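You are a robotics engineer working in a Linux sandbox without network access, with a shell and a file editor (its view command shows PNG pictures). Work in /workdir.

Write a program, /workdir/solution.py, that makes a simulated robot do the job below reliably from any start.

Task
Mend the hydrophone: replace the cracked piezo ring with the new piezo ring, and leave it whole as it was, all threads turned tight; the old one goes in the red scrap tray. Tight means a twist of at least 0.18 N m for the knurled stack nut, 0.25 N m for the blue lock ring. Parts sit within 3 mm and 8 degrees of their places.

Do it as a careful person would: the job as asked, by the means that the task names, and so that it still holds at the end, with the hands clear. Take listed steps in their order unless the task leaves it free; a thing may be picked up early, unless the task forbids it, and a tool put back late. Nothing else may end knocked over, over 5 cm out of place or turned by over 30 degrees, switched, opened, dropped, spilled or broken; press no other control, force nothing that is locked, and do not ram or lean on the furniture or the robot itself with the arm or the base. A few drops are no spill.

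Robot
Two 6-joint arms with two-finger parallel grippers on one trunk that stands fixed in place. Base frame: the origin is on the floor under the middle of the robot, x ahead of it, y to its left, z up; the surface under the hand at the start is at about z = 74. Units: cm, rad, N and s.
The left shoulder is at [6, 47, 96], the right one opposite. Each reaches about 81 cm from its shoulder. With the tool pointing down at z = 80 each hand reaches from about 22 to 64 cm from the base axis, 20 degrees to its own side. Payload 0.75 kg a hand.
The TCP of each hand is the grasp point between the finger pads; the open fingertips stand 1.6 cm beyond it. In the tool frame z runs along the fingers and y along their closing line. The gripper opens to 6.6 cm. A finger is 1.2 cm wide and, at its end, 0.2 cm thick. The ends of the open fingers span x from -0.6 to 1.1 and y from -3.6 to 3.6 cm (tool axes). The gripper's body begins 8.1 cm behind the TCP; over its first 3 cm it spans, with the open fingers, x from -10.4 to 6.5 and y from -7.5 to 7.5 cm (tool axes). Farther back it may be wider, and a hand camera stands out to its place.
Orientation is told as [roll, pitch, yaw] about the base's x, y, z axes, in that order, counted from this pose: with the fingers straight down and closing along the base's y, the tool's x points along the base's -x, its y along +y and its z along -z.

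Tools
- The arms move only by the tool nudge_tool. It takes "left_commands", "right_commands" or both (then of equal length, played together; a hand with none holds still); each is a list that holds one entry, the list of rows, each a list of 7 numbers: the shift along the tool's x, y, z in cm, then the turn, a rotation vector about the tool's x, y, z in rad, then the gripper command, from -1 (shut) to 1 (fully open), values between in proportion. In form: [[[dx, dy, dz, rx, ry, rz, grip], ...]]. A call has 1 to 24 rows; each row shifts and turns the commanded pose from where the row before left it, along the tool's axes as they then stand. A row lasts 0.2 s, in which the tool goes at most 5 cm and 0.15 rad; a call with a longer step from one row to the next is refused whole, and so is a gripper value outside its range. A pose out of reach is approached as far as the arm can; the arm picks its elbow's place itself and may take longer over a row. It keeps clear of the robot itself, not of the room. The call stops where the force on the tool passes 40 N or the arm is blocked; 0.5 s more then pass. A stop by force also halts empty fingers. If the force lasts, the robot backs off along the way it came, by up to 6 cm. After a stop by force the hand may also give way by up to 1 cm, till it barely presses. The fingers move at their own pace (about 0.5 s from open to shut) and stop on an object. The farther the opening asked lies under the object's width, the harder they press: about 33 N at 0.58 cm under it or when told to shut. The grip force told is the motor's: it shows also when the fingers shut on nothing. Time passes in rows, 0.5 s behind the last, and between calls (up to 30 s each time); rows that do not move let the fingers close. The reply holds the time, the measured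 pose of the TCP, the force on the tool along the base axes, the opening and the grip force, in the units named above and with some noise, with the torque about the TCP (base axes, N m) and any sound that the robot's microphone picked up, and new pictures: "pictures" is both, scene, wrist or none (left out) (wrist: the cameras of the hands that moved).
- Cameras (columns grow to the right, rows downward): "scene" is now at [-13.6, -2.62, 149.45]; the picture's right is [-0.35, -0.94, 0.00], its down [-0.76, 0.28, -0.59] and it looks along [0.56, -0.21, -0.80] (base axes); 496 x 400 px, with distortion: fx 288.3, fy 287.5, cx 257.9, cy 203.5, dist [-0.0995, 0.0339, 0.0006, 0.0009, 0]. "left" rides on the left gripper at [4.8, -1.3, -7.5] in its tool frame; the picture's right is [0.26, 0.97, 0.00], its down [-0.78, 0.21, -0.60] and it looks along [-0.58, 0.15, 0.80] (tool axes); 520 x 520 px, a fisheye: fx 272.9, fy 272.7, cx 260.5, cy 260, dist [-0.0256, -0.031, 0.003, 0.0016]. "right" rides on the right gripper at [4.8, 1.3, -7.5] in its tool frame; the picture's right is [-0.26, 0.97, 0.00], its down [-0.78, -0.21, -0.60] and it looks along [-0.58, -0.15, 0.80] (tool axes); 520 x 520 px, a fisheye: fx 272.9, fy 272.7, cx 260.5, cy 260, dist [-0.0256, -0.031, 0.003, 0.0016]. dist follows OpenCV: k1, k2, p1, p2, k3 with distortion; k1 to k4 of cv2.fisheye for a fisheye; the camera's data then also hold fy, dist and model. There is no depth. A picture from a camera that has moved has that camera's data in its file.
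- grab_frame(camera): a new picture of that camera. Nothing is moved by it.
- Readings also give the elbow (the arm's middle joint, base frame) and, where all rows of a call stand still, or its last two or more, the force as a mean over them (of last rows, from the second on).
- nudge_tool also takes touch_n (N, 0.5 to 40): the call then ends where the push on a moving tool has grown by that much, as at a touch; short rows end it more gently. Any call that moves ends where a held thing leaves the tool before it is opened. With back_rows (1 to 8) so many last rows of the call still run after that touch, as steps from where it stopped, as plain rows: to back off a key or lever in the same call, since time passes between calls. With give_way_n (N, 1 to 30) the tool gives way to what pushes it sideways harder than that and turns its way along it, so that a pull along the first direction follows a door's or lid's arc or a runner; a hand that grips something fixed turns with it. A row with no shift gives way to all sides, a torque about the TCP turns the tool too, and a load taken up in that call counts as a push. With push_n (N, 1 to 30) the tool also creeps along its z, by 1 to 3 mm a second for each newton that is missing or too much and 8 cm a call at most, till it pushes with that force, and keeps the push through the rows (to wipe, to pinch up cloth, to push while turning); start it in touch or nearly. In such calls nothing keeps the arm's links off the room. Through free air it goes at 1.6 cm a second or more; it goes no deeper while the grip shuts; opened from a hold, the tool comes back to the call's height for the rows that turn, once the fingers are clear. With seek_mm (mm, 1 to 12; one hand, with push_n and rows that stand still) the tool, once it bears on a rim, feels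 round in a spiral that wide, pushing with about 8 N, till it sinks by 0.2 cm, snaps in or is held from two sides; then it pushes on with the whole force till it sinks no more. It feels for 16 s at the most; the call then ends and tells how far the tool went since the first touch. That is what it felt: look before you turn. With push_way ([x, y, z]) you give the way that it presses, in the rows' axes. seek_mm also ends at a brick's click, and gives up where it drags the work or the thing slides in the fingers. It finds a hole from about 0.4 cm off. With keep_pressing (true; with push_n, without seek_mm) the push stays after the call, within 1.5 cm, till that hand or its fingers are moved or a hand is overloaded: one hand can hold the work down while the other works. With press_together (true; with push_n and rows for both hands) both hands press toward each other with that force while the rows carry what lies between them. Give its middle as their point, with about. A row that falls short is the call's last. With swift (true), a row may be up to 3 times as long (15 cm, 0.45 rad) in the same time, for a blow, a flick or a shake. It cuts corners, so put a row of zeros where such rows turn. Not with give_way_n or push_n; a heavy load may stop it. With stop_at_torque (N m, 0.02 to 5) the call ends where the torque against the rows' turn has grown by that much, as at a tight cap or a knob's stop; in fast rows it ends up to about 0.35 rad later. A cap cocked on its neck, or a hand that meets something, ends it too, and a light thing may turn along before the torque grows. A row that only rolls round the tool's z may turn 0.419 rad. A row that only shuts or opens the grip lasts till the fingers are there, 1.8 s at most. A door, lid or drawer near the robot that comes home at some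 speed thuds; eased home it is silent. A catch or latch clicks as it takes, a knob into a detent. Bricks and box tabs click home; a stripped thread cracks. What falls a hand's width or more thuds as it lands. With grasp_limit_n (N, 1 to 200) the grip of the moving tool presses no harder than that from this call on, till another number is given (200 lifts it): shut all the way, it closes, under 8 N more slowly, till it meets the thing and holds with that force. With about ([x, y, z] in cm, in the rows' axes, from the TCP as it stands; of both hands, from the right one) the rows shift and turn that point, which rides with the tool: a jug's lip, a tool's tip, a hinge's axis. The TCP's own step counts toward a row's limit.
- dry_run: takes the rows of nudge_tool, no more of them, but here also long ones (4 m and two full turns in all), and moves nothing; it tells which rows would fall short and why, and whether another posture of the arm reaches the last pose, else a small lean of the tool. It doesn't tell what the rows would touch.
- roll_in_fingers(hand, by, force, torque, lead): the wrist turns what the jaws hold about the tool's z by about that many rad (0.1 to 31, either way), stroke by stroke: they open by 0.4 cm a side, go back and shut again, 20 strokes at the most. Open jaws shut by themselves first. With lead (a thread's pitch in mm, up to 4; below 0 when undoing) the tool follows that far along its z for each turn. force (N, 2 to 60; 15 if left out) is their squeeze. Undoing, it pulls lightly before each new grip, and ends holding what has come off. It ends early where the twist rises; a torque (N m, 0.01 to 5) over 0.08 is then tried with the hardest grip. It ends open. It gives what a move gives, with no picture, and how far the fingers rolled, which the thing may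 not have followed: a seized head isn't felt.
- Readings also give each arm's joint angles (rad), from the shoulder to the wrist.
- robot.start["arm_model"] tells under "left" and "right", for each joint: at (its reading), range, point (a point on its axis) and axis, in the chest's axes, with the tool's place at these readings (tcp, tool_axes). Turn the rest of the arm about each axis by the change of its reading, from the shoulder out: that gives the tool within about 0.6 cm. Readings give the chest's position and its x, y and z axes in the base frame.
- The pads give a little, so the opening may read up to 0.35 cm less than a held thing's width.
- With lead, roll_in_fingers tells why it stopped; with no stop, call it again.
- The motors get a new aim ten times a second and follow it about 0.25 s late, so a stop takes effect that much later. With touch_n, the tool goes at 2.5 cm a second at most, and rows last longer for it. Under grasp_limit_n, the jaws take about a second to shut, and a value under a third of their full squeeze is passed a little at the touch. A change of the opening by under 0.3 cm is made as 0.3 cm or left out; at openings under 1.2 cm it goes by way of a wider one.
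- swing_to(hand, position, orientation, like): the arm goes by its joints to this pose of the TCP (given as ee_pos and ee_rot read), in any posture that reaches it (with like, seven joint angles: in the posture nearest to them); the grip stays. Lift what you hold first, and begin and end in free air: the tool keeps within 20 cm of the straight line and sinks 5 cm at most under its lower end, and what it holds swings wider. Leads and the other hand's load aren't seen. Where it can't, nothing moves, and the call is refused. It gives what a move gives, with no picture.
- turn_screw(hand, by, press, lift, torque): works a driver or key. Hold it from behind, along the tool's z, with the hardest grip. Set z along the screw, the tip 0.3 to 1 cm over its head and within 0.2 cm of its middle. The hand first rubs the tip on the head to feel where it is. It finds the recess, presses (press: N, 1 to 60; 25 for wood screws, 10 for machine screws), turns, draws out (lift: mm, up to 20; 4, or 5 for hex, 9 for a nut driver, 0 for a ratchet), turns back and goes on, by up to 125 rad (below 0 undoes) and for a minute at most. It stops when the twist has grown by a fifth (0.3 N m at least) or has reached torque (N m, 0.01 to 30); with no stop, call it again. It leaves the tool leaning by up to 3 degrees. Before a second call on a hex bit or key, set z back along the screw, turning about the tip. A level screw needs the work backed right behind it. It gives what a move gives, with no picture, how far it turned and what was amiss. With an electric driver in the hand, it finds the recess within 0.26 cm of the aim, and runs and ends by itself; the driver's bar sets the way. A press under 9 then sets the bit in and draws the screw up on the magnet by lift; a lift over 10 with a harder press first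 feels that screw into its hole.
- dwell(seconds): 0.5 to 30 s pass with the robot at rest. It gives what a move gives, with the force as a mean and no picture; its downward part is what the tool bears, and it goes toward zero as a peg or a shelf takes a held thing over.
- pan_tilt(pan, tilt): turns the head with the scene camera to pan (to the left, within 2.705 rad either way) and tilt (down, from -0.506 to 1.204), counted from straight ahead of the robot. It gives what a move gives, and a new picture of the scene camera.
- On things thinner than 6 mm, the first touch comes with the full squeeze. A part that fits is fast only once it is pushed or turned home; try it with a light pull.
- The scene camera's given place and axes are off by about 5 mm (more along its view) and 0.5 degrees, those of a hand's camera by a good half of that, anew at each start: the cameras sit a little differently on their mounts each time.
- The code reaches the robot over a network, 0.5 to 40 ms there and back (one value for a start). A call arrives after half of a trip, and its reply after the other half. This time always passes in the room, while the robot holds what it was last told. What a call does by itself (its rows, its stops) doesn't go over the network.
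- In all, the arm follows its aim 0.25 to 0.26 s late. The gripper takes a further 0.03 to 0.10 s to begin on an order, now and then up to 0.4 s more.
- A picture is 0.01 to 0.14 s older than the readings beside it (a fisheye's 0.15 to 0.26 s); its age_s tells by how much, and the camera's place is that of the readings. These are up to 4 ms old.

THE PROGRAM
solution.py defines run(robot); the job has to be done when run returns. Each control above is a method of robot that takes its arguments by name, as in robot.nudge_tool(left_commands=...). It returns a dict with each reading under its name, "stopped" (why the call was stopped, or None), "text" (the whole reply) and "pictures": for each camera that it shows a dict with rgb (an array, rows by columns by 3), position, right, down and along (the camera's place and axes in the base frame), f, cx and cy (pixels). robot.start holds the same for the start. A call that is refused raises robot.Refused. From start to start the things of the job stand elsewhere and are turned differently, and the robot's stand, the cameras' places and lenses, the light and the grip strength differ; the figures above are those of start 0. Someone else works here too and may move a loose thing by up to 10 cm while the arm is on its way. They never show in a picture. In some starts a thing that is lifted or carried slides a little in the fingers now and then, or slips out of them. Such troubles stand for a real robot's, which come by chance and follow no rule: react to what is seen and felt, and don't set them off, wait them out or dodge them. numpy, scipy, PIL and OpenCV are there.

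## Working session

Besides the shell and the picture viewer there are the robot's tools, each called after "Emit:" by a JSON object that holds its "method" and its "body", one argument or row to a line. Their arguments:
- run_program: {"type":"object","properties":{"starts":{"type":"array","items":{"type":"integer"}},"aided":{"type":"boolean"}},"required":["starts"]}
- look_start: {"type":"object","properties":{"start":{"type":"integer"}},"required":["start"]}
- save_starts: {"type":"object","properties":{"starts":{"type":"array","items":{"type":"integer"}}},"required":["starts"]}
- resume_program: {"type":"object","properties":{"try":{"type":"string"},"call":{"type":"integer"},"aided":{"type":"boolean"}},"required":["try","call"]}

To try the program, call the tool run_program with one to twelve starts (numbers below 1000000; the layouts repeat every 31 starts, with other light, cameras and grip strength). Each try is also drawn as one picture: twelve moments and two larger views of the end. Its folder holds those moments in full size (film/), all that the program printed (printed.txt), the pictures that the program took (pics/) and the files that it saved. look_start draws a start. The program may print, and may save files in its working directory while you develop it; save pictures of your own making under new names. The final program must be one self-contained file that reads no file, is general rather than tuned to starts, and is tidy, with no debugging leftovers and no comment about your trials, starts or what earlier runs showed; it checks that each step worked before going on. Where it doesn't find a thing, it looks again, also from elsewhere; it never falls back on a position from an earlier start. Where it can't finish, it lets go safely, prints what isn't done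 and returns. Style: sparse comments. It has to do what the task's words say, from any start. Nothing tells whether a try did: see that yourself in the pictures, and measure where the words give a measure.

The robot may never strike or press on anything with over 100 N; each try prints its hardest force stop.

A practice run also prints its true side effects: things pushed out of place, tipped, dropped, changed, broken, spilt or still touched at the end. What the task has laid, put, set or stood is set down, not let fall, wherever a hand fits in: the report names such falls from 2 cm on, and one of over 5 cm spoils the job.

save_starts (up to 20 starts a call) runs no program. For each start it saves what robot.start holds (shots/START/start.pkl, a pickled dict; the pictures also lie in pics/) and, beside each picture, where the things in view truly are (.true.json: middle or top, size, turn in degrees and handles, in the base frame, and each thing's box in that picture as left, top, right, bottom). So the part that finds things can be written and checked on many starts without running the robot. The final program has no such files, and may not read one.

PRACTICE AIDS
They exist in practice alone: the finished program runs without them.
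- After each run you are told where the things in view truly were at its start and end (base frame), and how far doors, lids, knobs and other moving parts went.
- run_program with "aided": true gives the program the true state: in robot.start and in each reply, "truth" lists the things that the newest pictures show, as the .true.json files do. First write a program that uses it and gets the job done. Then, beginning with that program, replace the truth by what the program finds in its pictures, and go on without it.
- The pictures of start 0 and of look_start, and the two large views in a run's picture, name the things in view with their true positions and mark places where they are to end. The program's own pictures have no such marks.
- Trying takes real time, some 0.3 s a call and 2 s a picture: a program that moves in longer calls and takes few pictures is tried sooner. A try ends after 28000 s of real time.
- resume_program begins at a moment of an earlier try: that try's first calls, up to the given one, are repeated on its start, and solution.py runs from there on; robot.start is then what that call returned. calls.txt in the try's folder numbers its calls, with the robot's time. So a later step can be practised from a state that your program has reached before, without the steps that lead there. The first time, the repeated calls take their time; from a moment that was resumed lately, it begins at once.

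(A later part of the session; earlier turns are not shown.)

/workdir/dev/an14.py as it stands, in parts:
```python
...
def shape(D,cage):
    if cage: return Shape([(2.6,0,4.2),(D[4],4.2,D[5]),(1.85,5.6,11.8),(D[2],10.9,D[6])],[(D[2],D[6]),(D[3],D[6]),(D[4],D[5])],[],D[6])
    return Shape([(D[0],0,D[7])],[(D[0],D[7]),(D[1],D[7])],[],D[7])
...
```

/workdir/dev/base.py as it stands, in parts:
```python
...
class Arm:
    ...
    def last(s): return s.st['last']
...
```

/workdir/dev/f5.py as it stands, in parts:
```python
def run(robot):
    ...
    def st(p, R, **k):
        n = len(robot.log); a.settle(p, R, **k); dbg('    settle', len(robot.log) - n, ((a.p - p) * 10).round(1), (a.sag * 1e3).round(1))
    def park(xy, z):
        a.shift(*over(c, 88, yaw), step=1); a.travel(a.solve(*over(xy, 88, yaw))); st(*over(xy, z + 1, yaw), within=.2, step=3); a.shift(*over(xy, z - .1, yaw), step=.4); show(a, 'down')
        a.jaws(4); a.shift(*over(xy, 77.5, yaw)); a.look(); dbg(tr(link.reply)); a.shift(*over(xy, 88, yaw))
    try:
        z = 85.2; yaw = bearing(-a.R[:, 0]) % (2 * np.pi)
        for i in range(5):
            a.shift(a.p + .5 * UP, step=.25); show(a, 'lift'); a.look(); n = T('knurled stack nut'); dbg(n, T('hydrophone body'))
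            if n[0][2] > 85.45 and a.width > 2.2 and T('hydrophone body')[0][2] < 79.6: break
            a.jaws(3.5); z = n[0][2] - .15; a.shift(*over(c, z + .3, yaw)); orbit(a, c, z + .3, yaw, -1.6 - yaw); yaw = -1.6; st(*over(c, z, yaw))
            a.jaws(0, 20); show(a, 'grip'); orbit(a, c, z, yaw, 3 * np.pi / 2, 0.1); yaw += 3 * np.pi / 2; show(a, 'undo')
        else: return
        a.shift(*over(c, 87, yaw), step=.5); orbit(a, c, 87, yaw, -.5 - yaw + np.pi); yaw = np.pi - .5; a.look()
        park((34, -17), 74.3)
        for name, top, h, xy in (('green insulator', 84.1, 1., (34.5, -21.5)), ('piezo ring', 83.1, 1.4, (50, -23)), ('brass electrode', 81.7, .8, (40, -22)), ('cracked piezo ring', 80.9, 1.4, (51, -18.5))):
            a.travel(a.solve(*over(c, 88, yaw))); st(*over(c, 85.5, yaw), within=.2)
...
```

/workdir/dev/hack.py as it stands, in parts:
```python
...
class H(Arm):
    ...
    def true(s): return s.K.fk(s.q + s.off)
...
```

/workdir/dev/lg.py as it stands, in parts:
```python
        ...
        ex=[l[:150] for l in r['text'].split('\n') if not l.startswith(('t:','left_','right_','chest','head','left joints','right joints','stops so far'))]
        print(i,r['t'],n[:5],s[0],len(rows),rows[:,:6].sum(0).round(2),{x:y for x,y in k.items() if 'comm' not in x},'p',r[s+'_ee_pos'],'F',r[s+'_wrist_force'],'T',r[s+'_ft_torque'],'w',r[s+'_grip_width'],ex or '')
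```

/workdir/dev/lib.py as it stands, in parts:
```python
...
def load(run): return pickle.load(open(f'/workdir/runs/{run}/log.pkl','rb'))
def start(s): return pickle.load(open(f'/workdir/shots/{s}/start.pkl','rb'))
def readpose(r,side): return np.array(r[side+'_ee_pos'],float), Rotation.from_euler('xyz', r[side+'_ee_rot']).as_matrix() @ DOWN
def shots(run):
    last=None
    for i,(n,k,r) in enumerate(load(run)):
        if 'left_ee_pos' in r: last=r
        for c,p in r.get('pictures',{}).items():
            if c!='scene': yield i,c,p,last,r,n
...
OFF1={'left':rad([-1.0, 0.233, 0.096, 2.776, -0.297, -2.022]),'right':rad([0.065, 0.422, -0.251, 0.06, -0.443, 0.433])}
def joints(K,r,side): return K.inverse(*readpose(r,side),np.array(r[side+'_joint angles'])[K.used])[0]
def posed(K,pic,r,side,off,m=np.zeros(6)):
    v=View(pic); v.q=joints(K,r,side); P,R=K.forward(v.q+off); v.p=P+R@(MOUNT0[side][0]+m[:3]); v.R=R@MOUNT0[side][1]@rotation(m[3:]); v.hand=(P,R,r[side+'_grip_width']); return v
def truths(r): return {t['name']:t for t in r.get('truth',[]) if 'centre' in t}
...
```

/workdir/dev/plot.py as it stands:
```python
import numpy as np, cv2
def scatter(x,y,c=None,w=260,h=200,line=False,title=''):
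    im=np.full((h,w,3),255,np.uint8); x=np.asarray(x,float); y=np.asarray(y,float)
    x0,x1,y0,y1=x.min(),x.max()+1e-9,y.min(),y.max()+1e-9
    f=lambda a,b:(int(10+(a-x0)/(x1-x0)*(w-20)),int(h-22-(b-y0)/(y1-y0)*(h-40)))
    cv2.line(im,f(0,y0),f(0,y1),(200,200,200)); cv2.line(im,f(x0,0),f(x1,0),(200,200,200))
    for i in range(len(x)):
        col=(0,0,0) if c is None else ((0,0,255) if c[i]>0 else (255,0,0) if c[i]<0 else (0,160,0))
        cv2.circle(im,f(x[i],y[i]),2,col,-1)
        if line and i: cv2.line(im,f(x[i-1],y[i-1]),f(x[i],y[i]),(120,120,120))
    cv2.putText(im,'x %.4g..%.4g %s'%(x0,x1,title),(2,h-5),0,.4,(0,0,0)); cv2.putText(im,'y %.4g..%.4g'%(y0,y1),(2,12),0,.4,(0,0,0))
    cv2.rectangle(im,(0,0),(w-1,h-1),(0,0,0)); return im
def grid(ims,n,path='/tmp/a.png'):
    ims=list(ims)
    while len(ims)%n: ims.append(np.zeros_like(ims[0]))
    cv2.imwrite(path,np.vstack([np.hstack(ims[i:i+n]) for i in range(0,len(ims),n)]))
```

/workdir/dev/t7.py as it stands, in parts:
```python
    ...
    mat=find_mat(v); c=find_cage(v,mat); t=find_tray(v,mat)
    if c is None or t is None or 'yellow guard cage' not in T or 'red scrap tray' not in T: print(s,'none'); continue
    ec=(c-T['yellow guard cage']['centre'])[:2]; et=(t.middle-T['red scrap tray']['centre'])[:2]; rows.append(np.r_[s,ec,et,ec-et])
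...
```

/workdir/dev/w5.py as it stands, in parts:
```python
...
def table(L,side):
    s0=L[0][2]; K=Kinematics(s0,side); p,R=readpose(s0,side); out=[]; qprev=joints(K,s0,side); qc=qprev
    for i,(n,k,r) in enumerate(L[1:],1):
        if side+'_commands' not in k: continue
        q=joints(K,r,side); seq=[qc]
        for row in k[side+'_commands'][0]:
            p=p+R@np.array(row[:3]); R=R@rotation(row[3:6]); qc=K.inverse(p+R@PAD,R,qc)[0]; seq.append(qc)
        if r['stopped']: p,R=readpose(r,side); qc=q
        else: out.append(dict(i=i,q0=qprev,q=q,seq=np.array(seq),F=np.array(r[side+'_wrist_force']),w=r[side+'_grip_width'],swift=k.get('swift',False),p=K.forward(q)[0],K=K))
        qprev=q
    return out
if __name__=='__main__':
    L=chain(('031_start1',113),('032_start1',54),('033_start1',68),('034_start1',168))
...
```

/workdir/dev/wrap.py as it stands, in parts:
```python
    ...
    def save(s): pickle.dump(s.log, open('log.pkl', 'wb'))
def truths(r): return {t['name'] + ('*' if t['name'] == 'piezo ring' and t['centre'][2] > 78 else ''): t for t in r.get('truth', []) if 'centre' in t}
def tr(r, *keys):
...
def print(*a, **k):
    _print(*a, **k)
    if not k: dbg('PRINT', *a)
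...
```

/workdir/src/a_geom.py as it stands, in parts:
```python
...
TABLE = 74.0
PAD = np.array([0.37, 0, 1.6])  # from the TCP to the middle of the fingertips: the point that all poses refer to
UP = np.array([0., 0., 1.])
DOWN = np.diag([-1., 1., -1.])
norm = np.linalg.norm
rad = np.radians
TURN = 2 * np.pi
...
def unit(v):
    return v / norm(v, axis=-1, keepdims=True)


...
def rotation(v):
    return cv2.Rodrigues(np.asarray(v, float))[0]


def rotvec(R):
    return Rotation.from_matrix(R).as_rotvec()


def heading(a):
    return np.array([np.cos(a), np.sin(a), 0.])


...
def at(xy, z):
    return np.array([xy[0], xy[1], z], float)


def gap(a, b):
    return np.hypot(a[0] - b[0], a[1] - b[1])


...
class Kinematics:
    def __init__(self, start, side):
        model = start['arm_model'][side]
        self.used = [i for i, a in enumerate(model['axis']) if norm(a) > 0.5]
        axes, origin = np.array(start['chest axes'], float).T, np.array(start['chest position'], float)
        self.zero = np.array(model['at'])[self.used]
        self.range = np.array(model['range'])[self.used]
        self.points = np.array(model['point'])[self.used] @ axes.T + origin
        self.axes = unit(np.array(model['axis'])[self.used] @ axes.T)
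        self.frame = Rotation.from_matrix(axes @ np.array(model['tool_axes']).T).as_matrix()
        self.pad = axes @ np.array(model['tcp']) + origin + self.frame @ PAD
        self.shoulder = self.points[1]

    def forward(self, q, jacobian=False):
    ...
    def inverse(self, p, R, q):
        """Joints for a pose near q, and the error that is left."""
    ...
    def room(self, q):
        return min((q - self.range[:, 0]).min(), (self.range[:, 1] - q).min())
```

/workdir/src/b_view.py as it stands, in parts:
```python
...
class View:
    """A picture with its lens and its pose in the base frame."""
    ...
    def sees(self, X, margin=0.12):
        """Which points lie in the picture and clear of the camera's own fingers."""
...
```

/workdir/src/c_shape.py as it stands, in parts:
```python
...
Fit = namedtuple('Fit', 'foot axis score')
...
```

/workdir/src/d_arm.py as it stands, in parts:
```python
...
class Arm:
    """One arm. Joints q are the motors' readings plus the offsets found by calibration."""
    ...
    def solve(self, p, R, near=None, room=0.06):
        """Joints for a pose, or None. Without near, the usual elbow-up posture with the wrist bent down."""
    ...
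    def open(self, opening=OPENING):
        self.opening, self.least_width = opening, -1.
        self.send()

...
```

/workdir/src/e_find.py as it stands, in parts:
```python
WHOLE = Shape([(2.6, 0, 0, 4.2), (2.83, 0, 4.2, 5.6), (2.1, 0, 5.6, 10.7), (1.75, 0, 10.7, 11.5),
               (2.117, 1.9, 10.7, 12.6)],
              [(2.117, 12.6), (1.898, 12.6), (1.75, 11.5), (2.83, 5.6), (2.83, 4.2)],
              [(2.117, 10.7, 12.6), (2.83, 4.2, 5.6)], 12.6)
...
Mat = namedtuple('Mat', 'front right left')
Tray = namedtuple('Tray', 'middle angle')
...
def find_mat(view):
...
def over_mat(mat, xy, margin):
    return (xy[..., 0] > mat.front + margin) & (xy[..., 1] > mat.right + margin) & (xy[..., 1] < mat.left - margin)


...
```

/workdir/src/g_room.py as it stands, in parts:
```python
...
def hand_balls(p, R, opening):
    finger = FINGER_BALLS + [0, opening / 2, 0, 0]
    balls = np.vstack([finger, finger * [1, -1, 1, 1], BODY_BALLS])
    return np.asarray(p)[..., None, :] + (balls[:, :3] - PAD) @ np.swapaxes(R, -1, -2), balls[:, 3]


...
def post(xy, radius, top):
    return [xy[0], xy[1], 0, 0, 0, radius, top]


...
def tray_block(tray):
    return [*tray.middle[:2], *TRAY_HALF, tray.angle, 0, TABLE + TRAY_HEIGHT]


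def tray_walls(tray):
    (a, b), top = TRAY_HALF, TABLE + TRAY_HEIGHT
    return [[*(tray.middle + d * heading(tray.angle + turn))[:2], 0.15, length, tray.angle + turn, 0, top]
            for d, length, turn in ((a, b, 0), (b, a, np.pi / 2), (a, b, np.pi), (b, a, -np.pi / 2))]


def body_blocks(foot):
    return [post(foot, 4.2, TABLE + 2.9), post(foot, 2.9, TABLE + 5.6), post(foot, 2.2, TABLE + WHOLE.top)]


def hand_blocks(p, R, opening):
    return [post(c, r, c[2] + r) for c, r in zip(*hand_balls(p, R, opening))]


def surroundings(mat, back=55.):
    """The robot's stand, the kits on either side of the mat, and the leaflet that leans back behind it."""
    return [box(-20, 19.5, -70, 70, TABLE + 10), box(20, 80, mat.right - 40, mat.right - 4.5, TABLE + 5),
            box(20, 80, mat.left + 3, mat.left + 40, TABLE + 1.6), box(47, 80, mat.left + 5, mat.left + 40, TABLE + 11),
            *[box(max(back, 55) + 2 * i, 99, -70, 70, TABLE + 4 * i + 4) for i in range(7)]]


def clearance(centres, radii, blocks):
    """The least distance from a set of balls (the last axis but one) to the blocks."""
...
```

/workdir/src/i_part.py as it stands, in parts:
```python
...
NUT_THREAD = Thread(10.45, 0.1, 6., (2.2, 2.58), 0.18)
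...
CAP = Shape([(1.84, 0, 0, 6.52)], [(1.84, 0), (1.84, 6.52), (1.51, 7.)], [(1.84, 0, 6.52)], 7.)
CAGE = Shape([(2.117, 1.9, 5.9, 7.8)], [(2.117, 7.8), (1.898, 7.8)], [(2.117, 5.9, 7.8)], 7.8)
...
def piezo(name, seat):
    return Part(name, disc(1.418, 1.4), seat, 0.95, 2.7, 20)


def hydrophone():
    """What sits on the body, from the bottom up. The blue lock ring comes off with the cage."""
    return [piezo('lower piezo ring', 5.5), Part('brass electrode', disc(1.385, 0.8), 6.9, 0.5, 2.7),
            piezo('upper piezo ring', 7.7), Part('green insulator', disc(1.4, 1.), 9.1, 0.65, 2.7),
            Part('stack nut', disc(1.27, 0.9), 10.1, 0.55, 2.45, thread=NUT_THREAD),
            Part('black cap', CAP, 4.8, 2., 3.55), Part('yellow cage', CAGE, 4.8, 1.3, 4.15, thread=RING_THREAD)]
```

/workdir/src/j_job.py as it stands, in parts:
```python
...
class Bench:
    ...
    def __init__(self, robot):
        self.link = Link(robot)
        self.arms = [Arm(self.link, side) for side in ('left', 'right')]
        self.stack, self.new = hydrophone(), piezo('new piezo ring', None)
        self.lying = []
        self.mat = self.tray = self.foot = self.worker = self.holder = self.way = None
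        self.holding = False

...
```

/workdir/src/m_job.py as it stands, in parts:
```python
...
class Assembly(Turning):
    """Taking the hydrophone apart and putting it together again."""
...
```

```bash
cd /workdir; cat > dev/mock.py <<'E'
"""Kinematic stand-in for the simulator: checks planning, reach, code paths and hand clearances."""
from lib import *
import lib, time, traceback
G = lib.__dict__
NAMES = [p.name for p in hydrophone()]
class Refused(Exception): pass
class Thing:
    def __init__(s, part, foot=None): s.name, s.shape, s.h, s.w, s.seat, s.thread, s.r = part.name, part.shape, part.height, part.width, part.seat, part.thread, part.radius; s.foot, s.u, s.fast = foot, 0., True
class World:
    Refused = Refused
    def __init__(s, S, body, gland, ring, tray, seed, drops=0., moves=0.):
        s.S, s.rng, s.drops, s.moves = S, np.random.default_rng(seed), drops, moves
        s.body, s.gland, s.tray = at(body, TABLE), gland, tray; s.home = s.body.copy()
        s.stack = [Thing(p) for p in hydrophone()]; s.new = Thing(piezo('new piezo ring', None), at(ring, TABLE)); s.lying = [s.new]
        s.cracked = s.stack[2 * (seed % 2)]; s.t = 0.; s.n = 0; s.notes = {}; s.touch = 0
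        s.K = {a: Kinematics(S, a) for a in ('left', 'right')}; s.q = {a: joints(s.K[a], S, a) for a in s.K}
        s.cmd = {a: readpose(S, a) for a in s.K}; s.w = {a: 6.6 for a in s.K}; s.held = {a: None for a in s.K}; s.F = {a: 0. for a in s.K}; s.T = dict(s.F)
        s.mat = find_mat(View(S['pictures']['scene'])) or Mat(24, -36, 20); s.start = s.reply(None, {c: S['pictures'][c] for c in S['pictures']}); s.start['arm_model'] = S['arm_model']
    def note(s, key, v): s.notes[key] = min(s.notes.get(key, (9, 0)), (round(float(v), 2), s.n))
    def pad(s, a): return s.K[a].forward(s.q[a])
    def reply(s, stopped, pics=None):
        r = {'t': s.t, 'stopped': stopped, 'text': '', 'pictures': pics or {}, 'chest axes': s.S['chest axes'], 'chest position': s.S['chest position']}
        for a, K in s.K.items():
            p, R = s.pad(a); full = np.zeros(7); full[K.used] = s.q[a]
            r.update({a + '_ee_pos': p - R @ PAD, a + '_ee_rot': Rotation.from_matrix(R @ DOWN.T).as_euler('xyz'), a + '_joint angles': full, a + '_grip_width': s.w[a], a + '_wrist_force': [0, 0, s.F[a]], a + '_ft_torque': [0, 0, s.T[a]]})
        return r
    def foot(s, x): return s.body + (x.seat + (x.u * x.thread.pitch if x.thread is NUT_THREAD else 0)) * UP if x in s.stack else x.foot
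    def pan_tilt(s, **k): s.t += 2; return s.reply(None, {'scene': s.S['pictures']['scene']})
    def shut(s, a):
        p, R = s.pad(a); top = s.stack[-1] if s.stack else None
        if gap(p, s.body + 3.3 * heading(s.gland)) < 1.1 and p[2] < 76.5: s.held[a], s.w[a] = 'gland', 1.5; return
        if top and top.shape is CAGE and gap(p, s.body) < 1 and 78 < p[2] < 80.3: s.held[a], s.w[a] = 'ring', 5.6; s.rel = s.body - p; return
        for x in s.lying + s.stack[-1:]:
            f = s.foot(x)
            if gap(p, f) < .8 and f[2] - .1 < p[2] < f[2] + x.h:
                s.held[a], s.w[a], x.hang, x.foot = x, x.w, (f - p) @ R, f
                if x in s.lying: s.lying.remove(x)
                elif not x.thread is NUT_THREAD: s.stack.remove(x); x.fast = x.shape is CAP or (x.thread and x.u < x.thread.turns)
                if not x.thread and x.shape is not CAP or f[2] < 75: x.fast = False
                return
        s.w[a] = 0.
    def level(s): return (s.stack[-1].seat + s.stack[-1].h) if s.stack else 5.5
    def release(s, a, fall=False):
        x, s.held[a] = s.held[a], None
        if not isinstance(x, Thing) or x in s.stack: return
        if gap(x.foot, s.body) < .4:
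            x.seat = 4.8 if x.h > 2 else s.level(); s.stack.append(x)
            if x.thread and not x.fast: x.u = x.thread.turns
        else:
            if not fall: s.note('fall', -(x.foot[2] - TABLE))
            x.foot = at(x.foot + (s.rng.normal(0, 2.5, 3) if fall else 0), TABLE + .4 * (clearance(at(x.foot, TABLE)[None], 0, [tray_block(s.tray)]) <= 0)); s.lying.append(x)
            if gap(x.foot, s.body) < 3 + x.r: x.foot = s.body + (3.1 + x.r) * unit(x.foot - s.body) * [1, 1, 0]
    def nudge_tool(s, pictures=None, stop_at_torque=None, swift=False, grasp_limit_n=None, **k):
        (key, (rows,)), = k.items(); a = key.split('_')[0]; o = 'left' if a == 'right' else 'right'; stopped = None; s.n += 1; t0 = s.t
        assert 1 <= len(rows) <= 24
        for row in rows:
            assert norm(row[:3]) <= (15 if swift else 5) and norm(row[3:6]) <= (.45 if swift else .15), row
            s.t += .2; want = (row[6] + 1) * 3.3
            if want < .1 and s.held[a] is None and s.w[a] > 0: s.shut(a)
            elif want > s.w[a] or s.held[a] is None: s.release(a); s.w[a] = want
            P, R = s.cmd[a]; P, R = P + R @ row[:3], R @ rotation(row[3:6]); s.cmd[a] = P, R
            p0, R0 = s.pad(a); p = P + R @ PAD - [0, 0, 0.3]; x = s.held[a]; dyaw = rotvec(R @ R0.T)[2]; z = p[2]; s.T[a] = -.1 * np.sign(dyaw) if abs(dyaw) > .005 else s.T[a]
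            th = s.stack[-1] if x == 'ring' and s.held[o] == 'gland' else x if isinstance(x, Thing) and x.thread is NUT_THREAD else None
            if th is not None and th not in s.stack and gap(th.foot, s.body) < .4 and th.foot[2] < TABLE + 10.8 and dyaw < -.05: th.seat, th.u = s.level(), th.thread.turns - .001; s.stack.append(th)
            if th in s.stack:
                th.u += dyaw / TURN; p[2] = p0[2]; th.fast = True
                if th.u < 0: s.T[a] = .1 - th.u * TURN * 2; stopped = 'torque' if stop_at_torque and dyaw < 0 else None
                if th.u > th.thread.turns:
                    th.u, th.fast = th.thread.turns, False
                    if th is x and z > p0[2] + .3: s.stack.remove(th); p[2] = z
            elif x == 'ring': p[2] = p0[2]; s.body = at(p + s.rel, TABLE); s.gland += dyaw; s.note('drag', clearance(np.array([s.body + 3.6 * heading(s.gland), s.body]), np.array([.6, 2.6]), [tray_block(s.tray)] + [post(y.foot, y.r, 75) for y in s.lying]))
            elif x == 'gland': p = p0
            elif x is not None:
                f = p + R @ x.hang; over = gap(f, s.body) < .5
                floor = TABLE + ((4.8 if x.h > 2 else s.level() + .6 * (x.thread is not None)) if over else .4 * (clearance(at(f, TABLE)[None], 0, [tray_block(s.tray)]) <= 0))
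                if x.shape is CAP and over and f[2] < floor - 1.5: x.fast = True
                if x.fast and f[2] > floor + (1.2 if x.shape is CAP else 99): x.fast = False
                p[2] += floor - f[2] if f[2] < floor or x.fast else 0
            s.F[a] = 12 * (p[2] - z)
            q, miss = s.K[a].inverse(p, R, s.q[a]); s.q[a] = q
            if miss > .05 or s.K[a].room(q) < 0: s.note('reach', min(-miss, s.K[a].room(q)))
            c, r = hand_balls(p, R, s.w[a]); s.note('room', clearance(c, r, surroundings(s.mat, 62)))
            c2, r2 = hand_balls(*s.pad(o), s.w[o]); s.note('hands', (norm(c[:, None] - c2, axis=-1) - r[:, None] - r2).min())
            things = [post(y.foot, y.r, TABLE + y.h) for y in s.lying if gap(y.foot, p) > 1.2] + tray_walls(s.tray)
            top = s.stack[-1] if s.stack else None; whole = [post(s.body, 2.6, 78.8), post(s.body, 2.1 if top and top.h > 2 else 1.4, TABLE + (top.seat + top.h if top and top.h > 2 else 10.9))]
            if gap(p, s.body) > 1 and not (p[2] < 80 and gap(p, s.body + 3.3 * heading(s.gland)) < 4): things += whole
            s.note('parts', clearance(c, r, things))
            if isinstance(x, Thing):
                x.foot = p + R @ x.hang
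                if gap(x.foot, s.body) > 1: s.note('load', clearance((x.foot + (x.r - .6 * (x.shape is CAGE)) * UP)[None], x.r, things + hand_blocks(*s.pad(o), s.w[o])))
                if x not in s.stack and x.foot[2] > 77 and s.rng.random() < s.drops: s.release(a, True); s.w[a] = 0.; stopped = 'left the tool'
            elif x is None and s.rng.random() < s.moves:
                y = min(s.lying, key=lambda y: gap(y.foot, p), default=None)
                for _ in range(20 * (y is not None and 3 < gap(y.foot, p) < 15)):
                    f = y.foot + s.rng.uniform(4, 10) * heading(s.rng.uniform(0, 7))
                    if over_mat(s.mat, f, 2) and clearance(f[None], y.r, [tray_block(s.tray)] + body_blocks(s.body) + [post(z.foot, z.r, 80) for z in s.lying if z is not y]) > 1: y.foot = f; s.moves = 0; break
            if stopped: s.cmd[a] = p - R @ PAD, R; break
        s.t += .5; s.touch += (s.t - t0) * any(s.held.values())
        return s.reply(stopped, {a: s.S['pictures'][a]} if pictures else None)
def install(W):
    def locate(view, shape, foot, side, rise=.4, tilt=0.):
        if shape is WHOLE: c = [W.body] if len(W.stack) == 7 else []
        elif shape.top == 4.8: c = [W.body]
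        else: c = [W.foot(x) for x in W.lying + W.stack[-1:] + [h for h in W.held.values() if isinstance(h, Thing)] if x.shape == shape]
        c = [f for f in c if gap(f, foot) < 1.4 * side and abs(f[2] - foot[2]) < rise + .5 and view.sees(f + shape.top * UP + shape.rims[0][0] * np.array([heading(a) for a in range(12)])).mean() > .35]
        return Fit(c[0].copy(), UP, .8) if c else None
    G.update(locate=locate, fit_mount=lambda *a: 1, find_mat=lambda v: W.mat, find_cage=lambda v, m: W.body.copy(), find_gland=lambda v, f: W.gland % TURN,
             find_tray=lambda v, m: W.tray if v.sees(W.tray.middle[None])[0] else None,
             find_strays=lambda v, m, known, white: [at(x.foot, TABLE) for x in W.lying if v.sees(x.foot[None] + UP)[0] and clearance(np.linspace(x.foot + .8 * UP, v.p, 120), 0, known) > .5])
    def cracked(j):
        try: ORIG(j)
        except Trouble as t:
            if 'alike' not in str(t): raise
        return j.stack[W.stack.index(W.cracked)]
    Assembly.find_cracked = cracked
ORIG = Assembly.find_cracked
def layout(s):
    d = {t['name']: t for f in sorted(glob.glob(f'/workdir/shots/{s}/pics/*.true.json')) for t in (lambda T: T if isinstance(T, list) else T.get('things', T))(json.load(open(f))) if 'centre' in t}
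    if 'red scrap tray' not in d: d['red scrap tray'] = {'centre': {3: (52, -3), 11: (50, -14)}[s % 31], 'yaw': 0}
    return d['yellow guard cage']['centre'], rad(d['hydrophone body']['yaw'] + 90), d['piezo ring']['centre'], Tray(at(d['red scrap tray']['centre'], TABLE), rad(d['red scrap tray']['yaw']))
def shuffled(seed):
    r = np.random.default_rng(seed); S = start(seed % 20); mat = find_mat(View(S['pictures']['scene']))
    while True:
        f = lambda a, b, m: np.array([r.uniform(a, b), r.uniform(mat.right + m, mat.left - m), TABLE])
        body, ring, tray = f(36, 54, 8), f(31, 63, 2), Tray(f(35, 59, 7), r.uniform(-.5, .5))
        if clearance(body[None], 0, [tray_block(tray)]) > 5 and clearance(ring[None], 0, [tray_block(tray)]) > 4.5 and gap(body, ring) > 9 and abs(body[1]) < 23: return S, body, r.uniform(-1.3, 1.5), ring, tray
def one(s, drops=0., moves=0., loud=False):
    S, *L = (start(s), *layout(s)) if s < 100 else shuffled(s)
    W = World(S, *L, s, drops, moves); install(W); out = []; G['print'] = lambda *a: out.append(' '.join(map(str, a))); t0 = time.time()
    try: G['run'](W)
    except Exception: out.append(traceback.format_exc()[-900:])
    ok = len(W.stack) == 7 and W.new in W.stack and W.cracked in W.lying and clearance(at(W.cracked.foot, TABLE)[None], 0, [tray_block(W.tray)]) <= 0 and all(x.u < -.005 for x in W.stack if x.thread)
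    print(s, 'OK ' if ok else 'BAD', 't=%.0f n=%d cpu %.0f' % (W.t, W.n, time.time() - t0), 'back %.1f' % gap(W.body, W.home), {k: v for k, v in W.notes.items() if v[0] < {'fall': -.6, 'hands': .5, 'reach': 0}.get(k, .1)}, *[o for o in out if 'mended' not in o], flush=True)
    return W
if __name__ == '__main__':
    for s in eval(sys.argv[1]): one(s, *map(float, sys.argv[2:]))
E
cd dev; timeout 500 python mock.py "[1,0,2]"
```

```text
1 BAD t=346 n=291 cpu 12 back 1.7 {} Trying again: the left arm got no further than [31.7 -5.7 90. ]. Trying again: the left arm got no further than [31.7 -5.7 90. ]. Trying again: the left arm got no further than [31.7 -5.7 90. ]. Trying again: the left arm got no further than [31.7 -5.7 90. ]. Stopped: the left arm got no further than [31.7 -5.7 90. ]. Not done: the new piezo ring is not fitted; the hydrophone is not closed and tight; the cracked ring is not in the scrap tray.
0 BAD t=652 n=455 cpu 14 back 20.7 {'hands': (0.35, 180), 'fall': (-4.89, 384)} Trying again: the left arm got no further than [37.7  0.3 75.9]. Trying again: the new piezo ring does not sit in its place. Trying again: the new piezo ring has fallen off. Trying again: the right hand cannot reach [49.8  6.6 94.5]. Trying again: the right hand cannot reach [49.8  6.6 94.5]. Stopped: the right hand cannot reach [49.8  6.6 94.5]. Not done: the new piezo ring is not fitted; the hydrophone is not closed and tight; the cracked ring is not in the scrap tray.
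2 BAD t=526 n=341 cpu 10 back 4.6 {'hands': (0.22, 108), 'fall': (-4.66, 270)} Trying again: the new piezo ring does not sit in its place. Trying again: the new piezo ring has fallen off. Trying again: the right hand cannot reach [51.9 -2.  96. ]. Trying again: the right hand cannot reach [51.9 -2.  96. ]. Stopped: the right hand cannot reach [51.9 -2.  96. ]. Not done: the new piezo ring is not fitted; the hydrophone is not closed and tight; the cracked ring is not in the scrap tray.
```

```bash
cd /workdir/dev; cat > /tmp/m1.py <<'E'
import sys; sys.path.insert(0,'/workdir/dev')
from mock import *
def hook(owner, name, after):
    f = getattr(owner, name)
    def g(*a, **k):
        r = f(*a, **k); after(r, *a, **k); return r
    setattr(owner, name, g)
hook(Assembly,'line_up',lambda r,j,p,y: print('lined',r[0],p.hang,j.link.robot.body,j.link.robot.held['right'].hang))
hook(Assembly,'lower',lambda r,j,p,*y: print('lower',r,j.worker.p,j.link.robot.held['right'].foot))
_go=Arm.go
def go(a,p,R,l):
    try: _go(a,p,R,l)
    except Trouble as t: print(t,p,a.p,a.q,a.solve(p,R),a.command[0],a.link.robot.held); raise SystemExit
Arm.go=go
one(int(sys.argv[1]))
E
python /tmp/m1.py 1; python /tmp/m1.py 2 | cut -c1-300
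```

```text
the left arm got no further than [31.7 -5.7 90. ] [32.467 -5.859 92.6  ] [31.742 -5.746 90.015] [ 1.387  0.646  1.379 -1.035  0.985 -1.443] [ 1.373  0.614  1.347 -1.007  1.003 -1.503] [32.134 -5.777 91.91 ] {'left': None, 'right': None}
lined [44.474 -9.806 84.9  ] [-0.13  -0.029  0.36 ] [44.474 -9.806 74.   ] [-0.13  -0.029  0.36 ]
lower -0.8410717419058642 [43.9   -9.983 79.02 ] [43.927 -9.862 78.657]
the right hand cannot reach [51.9 -2.  96. ] [33.834 12.363 96.   ] [51.865 -2.031 93.901] [ 0.776  0.942  0.446 -0.002  1.408  0.005] [ 1.132  0.769  0.753  0.     1.097 -0.001] [52.264 -2.011 95.795] {'left': 'gland', 'right': None}
```

```bash
cd /workdir/dev; cat > /tmp/m1.py <<'E'
import sys; sys.path.insert(0,'/workdir/dev')
from mock import *
_s=Arm.send; last={}
def send(a,*k,**o):
    r=_s(a,*k,**o); W=a.link.robot; P,R=W.cmd[a.side]; d=P+R@PAD-a.command[0]; e=a.p-a.command[0]
    if norm(d-last.get(a.side,0))>.02 or norm(e)>.8: print(W.n,a.side,d,rotvec(R.T@a.command[1]),e,a.offset,a.bias,o,W.held[a.side])
    last[a.side]=d; return r
Arm.send=send
one(int(sys.argv[1]))
E
python /tmp/m1.py 1 | head -20 | cut -c1-200
```

```text
1 left [-0.392  0.031 -1.594] [ 0. -0. -0.] [-0.392  0.031 -1.894] [0. 0. 0. 0. 0. 0.] [0. 0. 0.] {'swift': True} None
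2 right [-0.395 -0.024 -1.594] [-0. -0. -0.] [-0.395 -0.024 -1.894] [0. 0. 0. 0. 0. 0.] [0. 0. 0.] {'swift': True} None
3 left [-0.392  0.031 -1.594] [ 0. -0.  0.] [-0.392  0.031 -1.894] [0. 0. 0. 0. 0. 0.] [0. 0. 0.] {'swift': True} None
4 right [-0.395 -0.024 -1.594] [ 0. -0. -0.] [-0.395 -0.024 -1.894] [0. 0. 0. 0. 0. 0.] [0. 0. 0.] {'swift': True} None
5 right [-0.395 -0.024 -1.594] [ 0. -0. -0.] [-0.395 -0.024 -1.894] [0. 0. 0. 0. 0. 0.] [0. 0. 0.] {'pictures': 'wrist'} None
6 left [-0.392  0.031 -1.594] [ 0. -0. -0.] [-0.392  0.031 -1.894] [0. 0. 0. 0. 0. 0.] [0. 0. 0.] {'swift': True} None
7 right [-0.395 -0.024 -1.594] [ 0. -0. -0.] [-0.395 -0.024 -1.894] [0. 0. 0. 0. 0. 0.] [0. 0. 0.] {'swift': True} None
8 right [-0.395 -0.024 -1.594] [ 0. -0. -0.] [-0.395 -0.024 -1.894] [0. 0. 0. 0. 0. 0.] [0. 0. 0.] {'pictures': 'wrist'} None
9 left [-0.392  0.031 -1.594] [ 0. -0.  0.] [-0.392  0.031 -1.894] [0. 0. 0. 0. 0. 0.] [0. 0. 0.] {'swift': True} None
10 right [-0.395 -0.024 -1.594] [ 0. -0. -0.] [-0.395 -0.024 -1.894] [0. 0. 0. 0. 0. 0.] [0. 0. 0.] {'swift': True} None
11 right [-0.395 -0.024 -1.594] [ 0. -0. -0.] [-0.395 -0.024 -1.894] [0. 0. 0. 0. 0. 0.] [0. 0. 0.] {'pictures': 'wrist'} None
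12 left [-0.392  0.031 -1.594] [ 0. -0. -0.] [-0.392  0.031 -1.894] [0. 0. 0. 0. 0. 0.] [0. 0. 0.] {'swift': True} None
13 right [-0.395 -0.024 -1.594] [-0. -0. -0.] [-0.395 -0.024 -1.894] [0. 0. 0. 0. 0. 0.] [0. 0. 0.] {'swift': True} None
14 right [-0.395 -0.024 -1.594] [-0. -0. -0.] [-0.395 -0.024 -1.894] [0. 0. 0. 0. 0. 0.] [0. 0. 0.] {'pictures': 'wrist'} None
15 left [-0.392  0.031 -1.594] [ 0. -0.  0.] [-0.392  0.031 -1.894] [0. 0. 0. 0. 0. 0.] [0. 0. 0.] {'swift': True} None
16 right [-0.395 -0.024 -1.594] [-0. -0. -0.] [-0.395 -0.024 -1.894] [0. 0. 0. 0. 0. 0.] [0. 0. 0.] {'swift': True} None
17 right [-0.395 -0.024 -1.594] [-0. -0. -0.] [-0.395 -0.024 -1.894] [0. 0. 0. 0. 0. 0.] [0. 0. 0.] {'pictures': 'wrist'} None
18 left [-0.392  0.031 -1.594] [ 0. -0. -0.] [-0.392  0.031 -1.894] [0. 0. 0. 0. 0. 0.] [0. 0. 0.] {'swift': True} None
19 right [-0.395 -0.024 -1.594] [ 0. -0. -0.] [-0.395 -0.024 -1.893] [0. 0. 0. 0. 0. 0.] [0. 0. 0.] {'swift': True} None
20 right [-0.395 -0.024 -1.594] [ 0. -0. -0.] [-0.395 -0.024 -1.893] [0. 0. 0. 0. 0. 0.] [0. 0. 0.] {'pictures': 'wrist'} NoneTraceback (most recent call last):
  File "/tmp/m1.py", line 9, in <module>
    one(int(sys.argv[1]))
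    ~~~^^^^^^^^^^^^^^^^^^
  File "/workdir/dev/mock.py", line 133, in one
    print(s, 'OK ' if ok else 'BAD', 't=%.0f n=%d cpu %.0f' % (W.t, W.n, time.time() - t0), 'back %.1f' % gap(W.body, W.home), {k: v for k, v in W.notes.items() if v[0] < {'fall': -.6, 'hands': .5, 'reach': 0}.get(k, .1)}, *[o for o in out if 'mended' not in o], flush=True)
    ~~~~~^^^^^^^^^^^^^^^^^^^^^^^^^^^^^^^^^^^^^^^^^^^^^^^^^^^^^^^^^^^^^^^^^^^^^^^^^^^^^^^^^^^^^^^^^^^^^^^^^^^^^^^^^^^^^^^^^^^^^^^^^^^^^^^^^^^^^^^^^^^^^^^^^^^^^^^^^^^^^^^^^^^^^^^^^^^^^^^^^^^^^^^^^^^^^^^^^^^^^^^^^^^^^^^^^^^^^^^^^^^^^^^^^^^^^^^^^^^^^^^^^^^^^^^^^^^^^^^^^^^^^^^^^
BrokenPipeError: [Errno 32] Broken pipe
Exception ignored on flushing sys.stdout:
BrokenPipeError: [Errno 32] Broken pipe
```

```bash
cd /workdir/dev; python - <<'E'
s=open('lib.py').read()
s=s.replace("def joints(K,r,side): return K.inverse(*readpose(r,side),","def joints(K,r,side): p,R=readpose(r,side); return K.inverse(p+R@PAD,R,")
open('lib.py','w').write(s)
E
(timeout 550 python mock.py "range(0,20,2)" > /tmp/o1 &  timeout 550 python mock.py "range(1,20,2)" > /tmp/o2; wait); cat /tmp/o1 /tmp/o2 | cut -c1-420; python w5.py
```

```text
0 BAD t=609 n=412 cpu 13 back 17.0 {'hands': (0.13, 85), 'fall': (-5.14, 329)} Trying again: the yellow cage does not come off. Trying again: the new piezo ring does not sit in its place. Trying again: the new piezo ring has fallen off. Trying again: the new piezo ring is not in sight. Trying again: the new piezo ring is not in sight. Stopped: the new piezo ring is not in sight. Not done: the new piezo ring is not fi
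2 BAD t=499 n=316 cpu 10 back 4.6 {'hands': (-0.1, 83), 'fall': (-4.67, 245)} Trying again: the new piezo ring does not sit in its place. Trying again: the new piezo ring has fallen off. Trying again: the right hand cannot reach [51.9 -2.  96. ]. Trying again: the right hand cannot reach [51.9 -2.  96. ]. Stopped: the right hand cannot reach [51.9 -2.  96. ]. Not done: the new piezo ring is not fitted; the hydrophone
4 BAD t=397 n=281 cpu 10 back 12.2 {'hands': (-0.05, 100), 'parts': (-3.63, 279), 'fall': (-4.8, 212)} Trying again: the yellow cage does not come off. Trying again: the yellow cage does not come off. Trying again: the yellow cage is not in sight. Trying again: the yellow cage is not in sight. Stopped: the yellow cage is not in sight. Not done: the new piezo ring is not fitted; the hydrophone is not closed and tight;
6 BAD t=515 n=344 cpu 24 back 14.2 {'hands': (0.33, 88), 'fall': (-5.5, 285)} Trying again: the new piezo ring does not sit in its place. Trying again: the new piezo ring has fallen off. Trying again: the left hand cannot reach [51.6  1.1 94.5]. Trying again: the left hand cannot reach [51.6  1.1 94.5]. Stopped: the left hand cannot reach [51.6  1.1 94.5]. Not done: the new piezo ring is not fitted; the hydrophone is
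8 BAD t=587 n=382 cpu 12 back 7.8 {'hands': (-0.34, 85), 'parts': (-0.3, 309), 'load': (-0.07, 291), 'fall': (-5.2, 299)} Trying again: the new piezo ring does not sit in its place. Trying again: the new piezo ring has fallen off. Trying again: the new piezo ring is not in sight. Trying again: the new piezo ring is not in sight. Stopped: the new piezo ring is not in sight. Not done: the new piezo ring is not fitted; 
10 BAD t=373 n=269 cpu 7 back 14.4 {'hands': (0.01, 86), 'parts': (-3.93, 267), 'fall': (-4.8, 200)} Trying again: the yellow cage does not come off. Trying again: the yellow cage does not come off. Trying again: the yellow cage is not in sight. Trying again: the yellow cage is not in sight. Stopped: the yellow cage is not in sight. Not done: the new piezo ring is not fitted; the hydrophone is not closed and tight; t
12 BAD t=525 n=330 cpu 10 back 0.9 {'room': (-0.38, 65), 'hands': (0.09, 82), 'fall': (-5.5, 247)} Trying again: the new piezo ring does not sit in its place. Trying again: the new piezo ring has fallen off. Trying again: the new piezo ring is not in sight. Trying again: the new piezo ring is not in sight. Stopped: the new piezo ring is not in sight. Not done: the new piezo ring is not fitted; the hydrophone is not c
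14 BAD t=557 n=367 cpu 10 back 0.1 {'hands': (-0.15, 75), 'fall': (-4.51, 284)} Trying again: the new piezo ring does not sit in its place. Trying again: the new piezo ring has fallen off. Trying again: the new piezo ring is not in sight. Trying again: the new piezo ring is not in sight. Stopped: the new piezo ring is not in sight. Not done: the new piezo ring is not fitted; the hydrophone is not closed and tight; th
16 BAD t=575 n=375 cpu 11 back 11.5 {'hands': (-0.21, 87), 'fall': (-4.89, 292)} Trying again: the new piezo ring does not sit in its place. Trying again: the new piezo ring has fallen off. Trying again: the new piezo ring is not in sight. Trying again: the new piezo ring is not in sight. Stopped: the new piezo ring is not in sight. Not done: the new piezo ring is not fitted; the hydrophone is not closed and tight; t
18 BAD t=631 n=423 cpu 11 back 10.2 {'hands': (0.07, 84), 'parts': (-2.14, 421), 'fall': (-5.5, 340)} Trying again: the yellow cage does not come off. Trying again: the yellow cage does not come off. Trying again: the new piezo ring does not sit in its place. Trying again: the new piezo ring has fallen off. Trying again: the new piezo ring is not in sight. Trying again: the new piezo ring is not in sight. Stopped: th
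1 BAD t=563 n=368 cpu 9 back 1.2 {'hands': (0.24, 102), 'parts': (-0.39, 366), 'load': (-0.06, 278), 'fall': (-7.27, 285)} Trying again: the new piezo ring does not sit in its place. Trying again: the new piezo ring has fallen off. Trying again: the new piezo ring is not in sight. Trying again: the new piezo ring is not in sight. Stopped: the new piezo ring is not in sight. Not done: the new piezo ring is not fitted;
3 BAD t=588 n=398 cpu 8 back 9.9 {'room': (-2.7, 66), 'hands': (-0.01, 85), 'parts': (-2.15, 396), 'fall': (-7.7, 315)} Trying again: the yellow cage does not come off. Trying again: the yellow cage does not come off. Trying again: the new piezo ring does not sit in its place. Trying again: the new piezo ring has fallen off. Trying again: the new piezo ring is not in sight. Trying again: the new piezo ring is not in 
5 BAD t=551 n=364 cpu 10 back 5.5 {'hands': (0.08, 103), 'fall': (-7.7, 281)} Trying again: the new piezo ring does not sit in its place. Trying again: the new piezo ring has fallen off. Trying again: the new piezo ring is not in sight. Trying again: the new piezo ring is not in sight. Stopped: the new piezo ring is not in sight. Not done: the new piezo ring is not fitted; the hydrophone is not closed and tight; the 
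7 BAD t=577 n=375 cpu 13 back 15.4 {'hands': (0.16, 107), 'fall': (-6.89, 292)} Trying again: the new piezo ring does not sit in its place. Trying again: the new piezo ring has fallen off. Trying again: the new piezo ring is not in sight. Trying again: the new piezo ring is not in sight. Stopped: the new piezo ring is not in sight. Not done: the new piezo ring is not fitted; the hydrophone is not closed and tight; th
9 BAD t=271 n=176 cpu 7 back 11.4 {'hands': (0.21, 84), 'parts': (-3.72, 174)} Trying again: the yellow cage does not come off. Trying again: the right hand cannot reach [ 53.4 -10.8  99. ]. Trying again: the right hand cannot reach [ 53.4 -10.8  99. ]. Trying again: the right hand cannot reach [ 53.4 -10.8  99. ]. Stopped: the right hand cannot reach [ 53.4 -10.8  99. ]. Not done: the new piezo ring is not fitted; t
11 BAD t=480 n=317 cpu 9 back 4.1 {'hands': (-0.04, 71), 'fall': (-7.09, 234)} Trying again: the new piezo ring does not sit in its place. Trying again: the new piezo ring has fallen off. Trying again: the new piezo ring is not in sight. Trying again: the new piezo ring is not in sight. Stopped: the new piezo ring is not in sight. Not done: the new piezo ring is not fitted; the hydrophone is not closed and tight; the
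13 BAD t=499 n=341 cpu 9 back 7.6 {'hands': (0.1, 72), 'fall': (-7.11, 288)} Trying again: the yellow cage does not come off. Trying again: the new piezo ring does not sit in its place. Trying again: the new piezo ring has fallen off. Trying again: the right hand cannot reach [38.   0.  94.5]. Trying again: the right hand cannot reach [38.   0.  94.5]. Stopped: the right hand cannot reach [38.   0.  94.5]. Not done: 
15 BAD t=473 n=314 cpu 10 back 3.6 {'hands': (0.04, 70), 'fall': (-7.09, 231)} Trying again: the new piezo ring does not sit in its place. Trying again: the new piezo ring has fallen off. Trying again: the new piezo ring is not in sight. Trying again: the new piezo ring is not in sight. Stopped: the new piezo ring is not in sight. Not done: the new piezo ring is not fitted; the hydrophone is not closed and tight; the
17 BAD t=481 n=304 cpu 9 back 12.0 {'hands': (0.19, 84), 'fall': (-7.21, 221)} Trying again: the new piezo ring does not sit in its place. Trying again: the new piezo ring has fallen off. Trying again: the new piezo ring is not in sight. Trying again: the new piezo ring is not in sight. Stopped: the new piezo ring is not in sight. Not done: the new piezo ring is not fitted; the hydrophone is not closed and tight; the
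19 BAD t=372 n=253 cpu 7 back 14.8 {'hands': (0.02, 86), 'parts': (-3.33, 251), 'fall': (-4.8, 165)} Trying again: the yellow cage does not come off. Trying again: the yellow cage is not in sight. Trying again: the yellow cage is not in sight. Trying again: the yellow cage is not in sight. Stopped: the yellow cage is not in sight. Not done: the new piezo ring is not fitted; the hydrophone is not closed and tight; the
1 up -1.5 +-5.3 down -12.6 +-3.3 34
2 up 0.9 +-4.4 down -27.3 +-5.3 95
3 up 14.1 +-6.9 down 1.0 +-7.5 142
4 up 7.8 +-4.9 down 5.0 +-4.7 80
5 up -0.1 +-8.6 down -0.3 +-6.3 175
6 up -3.5 +-6.6 down -9.9 +-4.8 81
```

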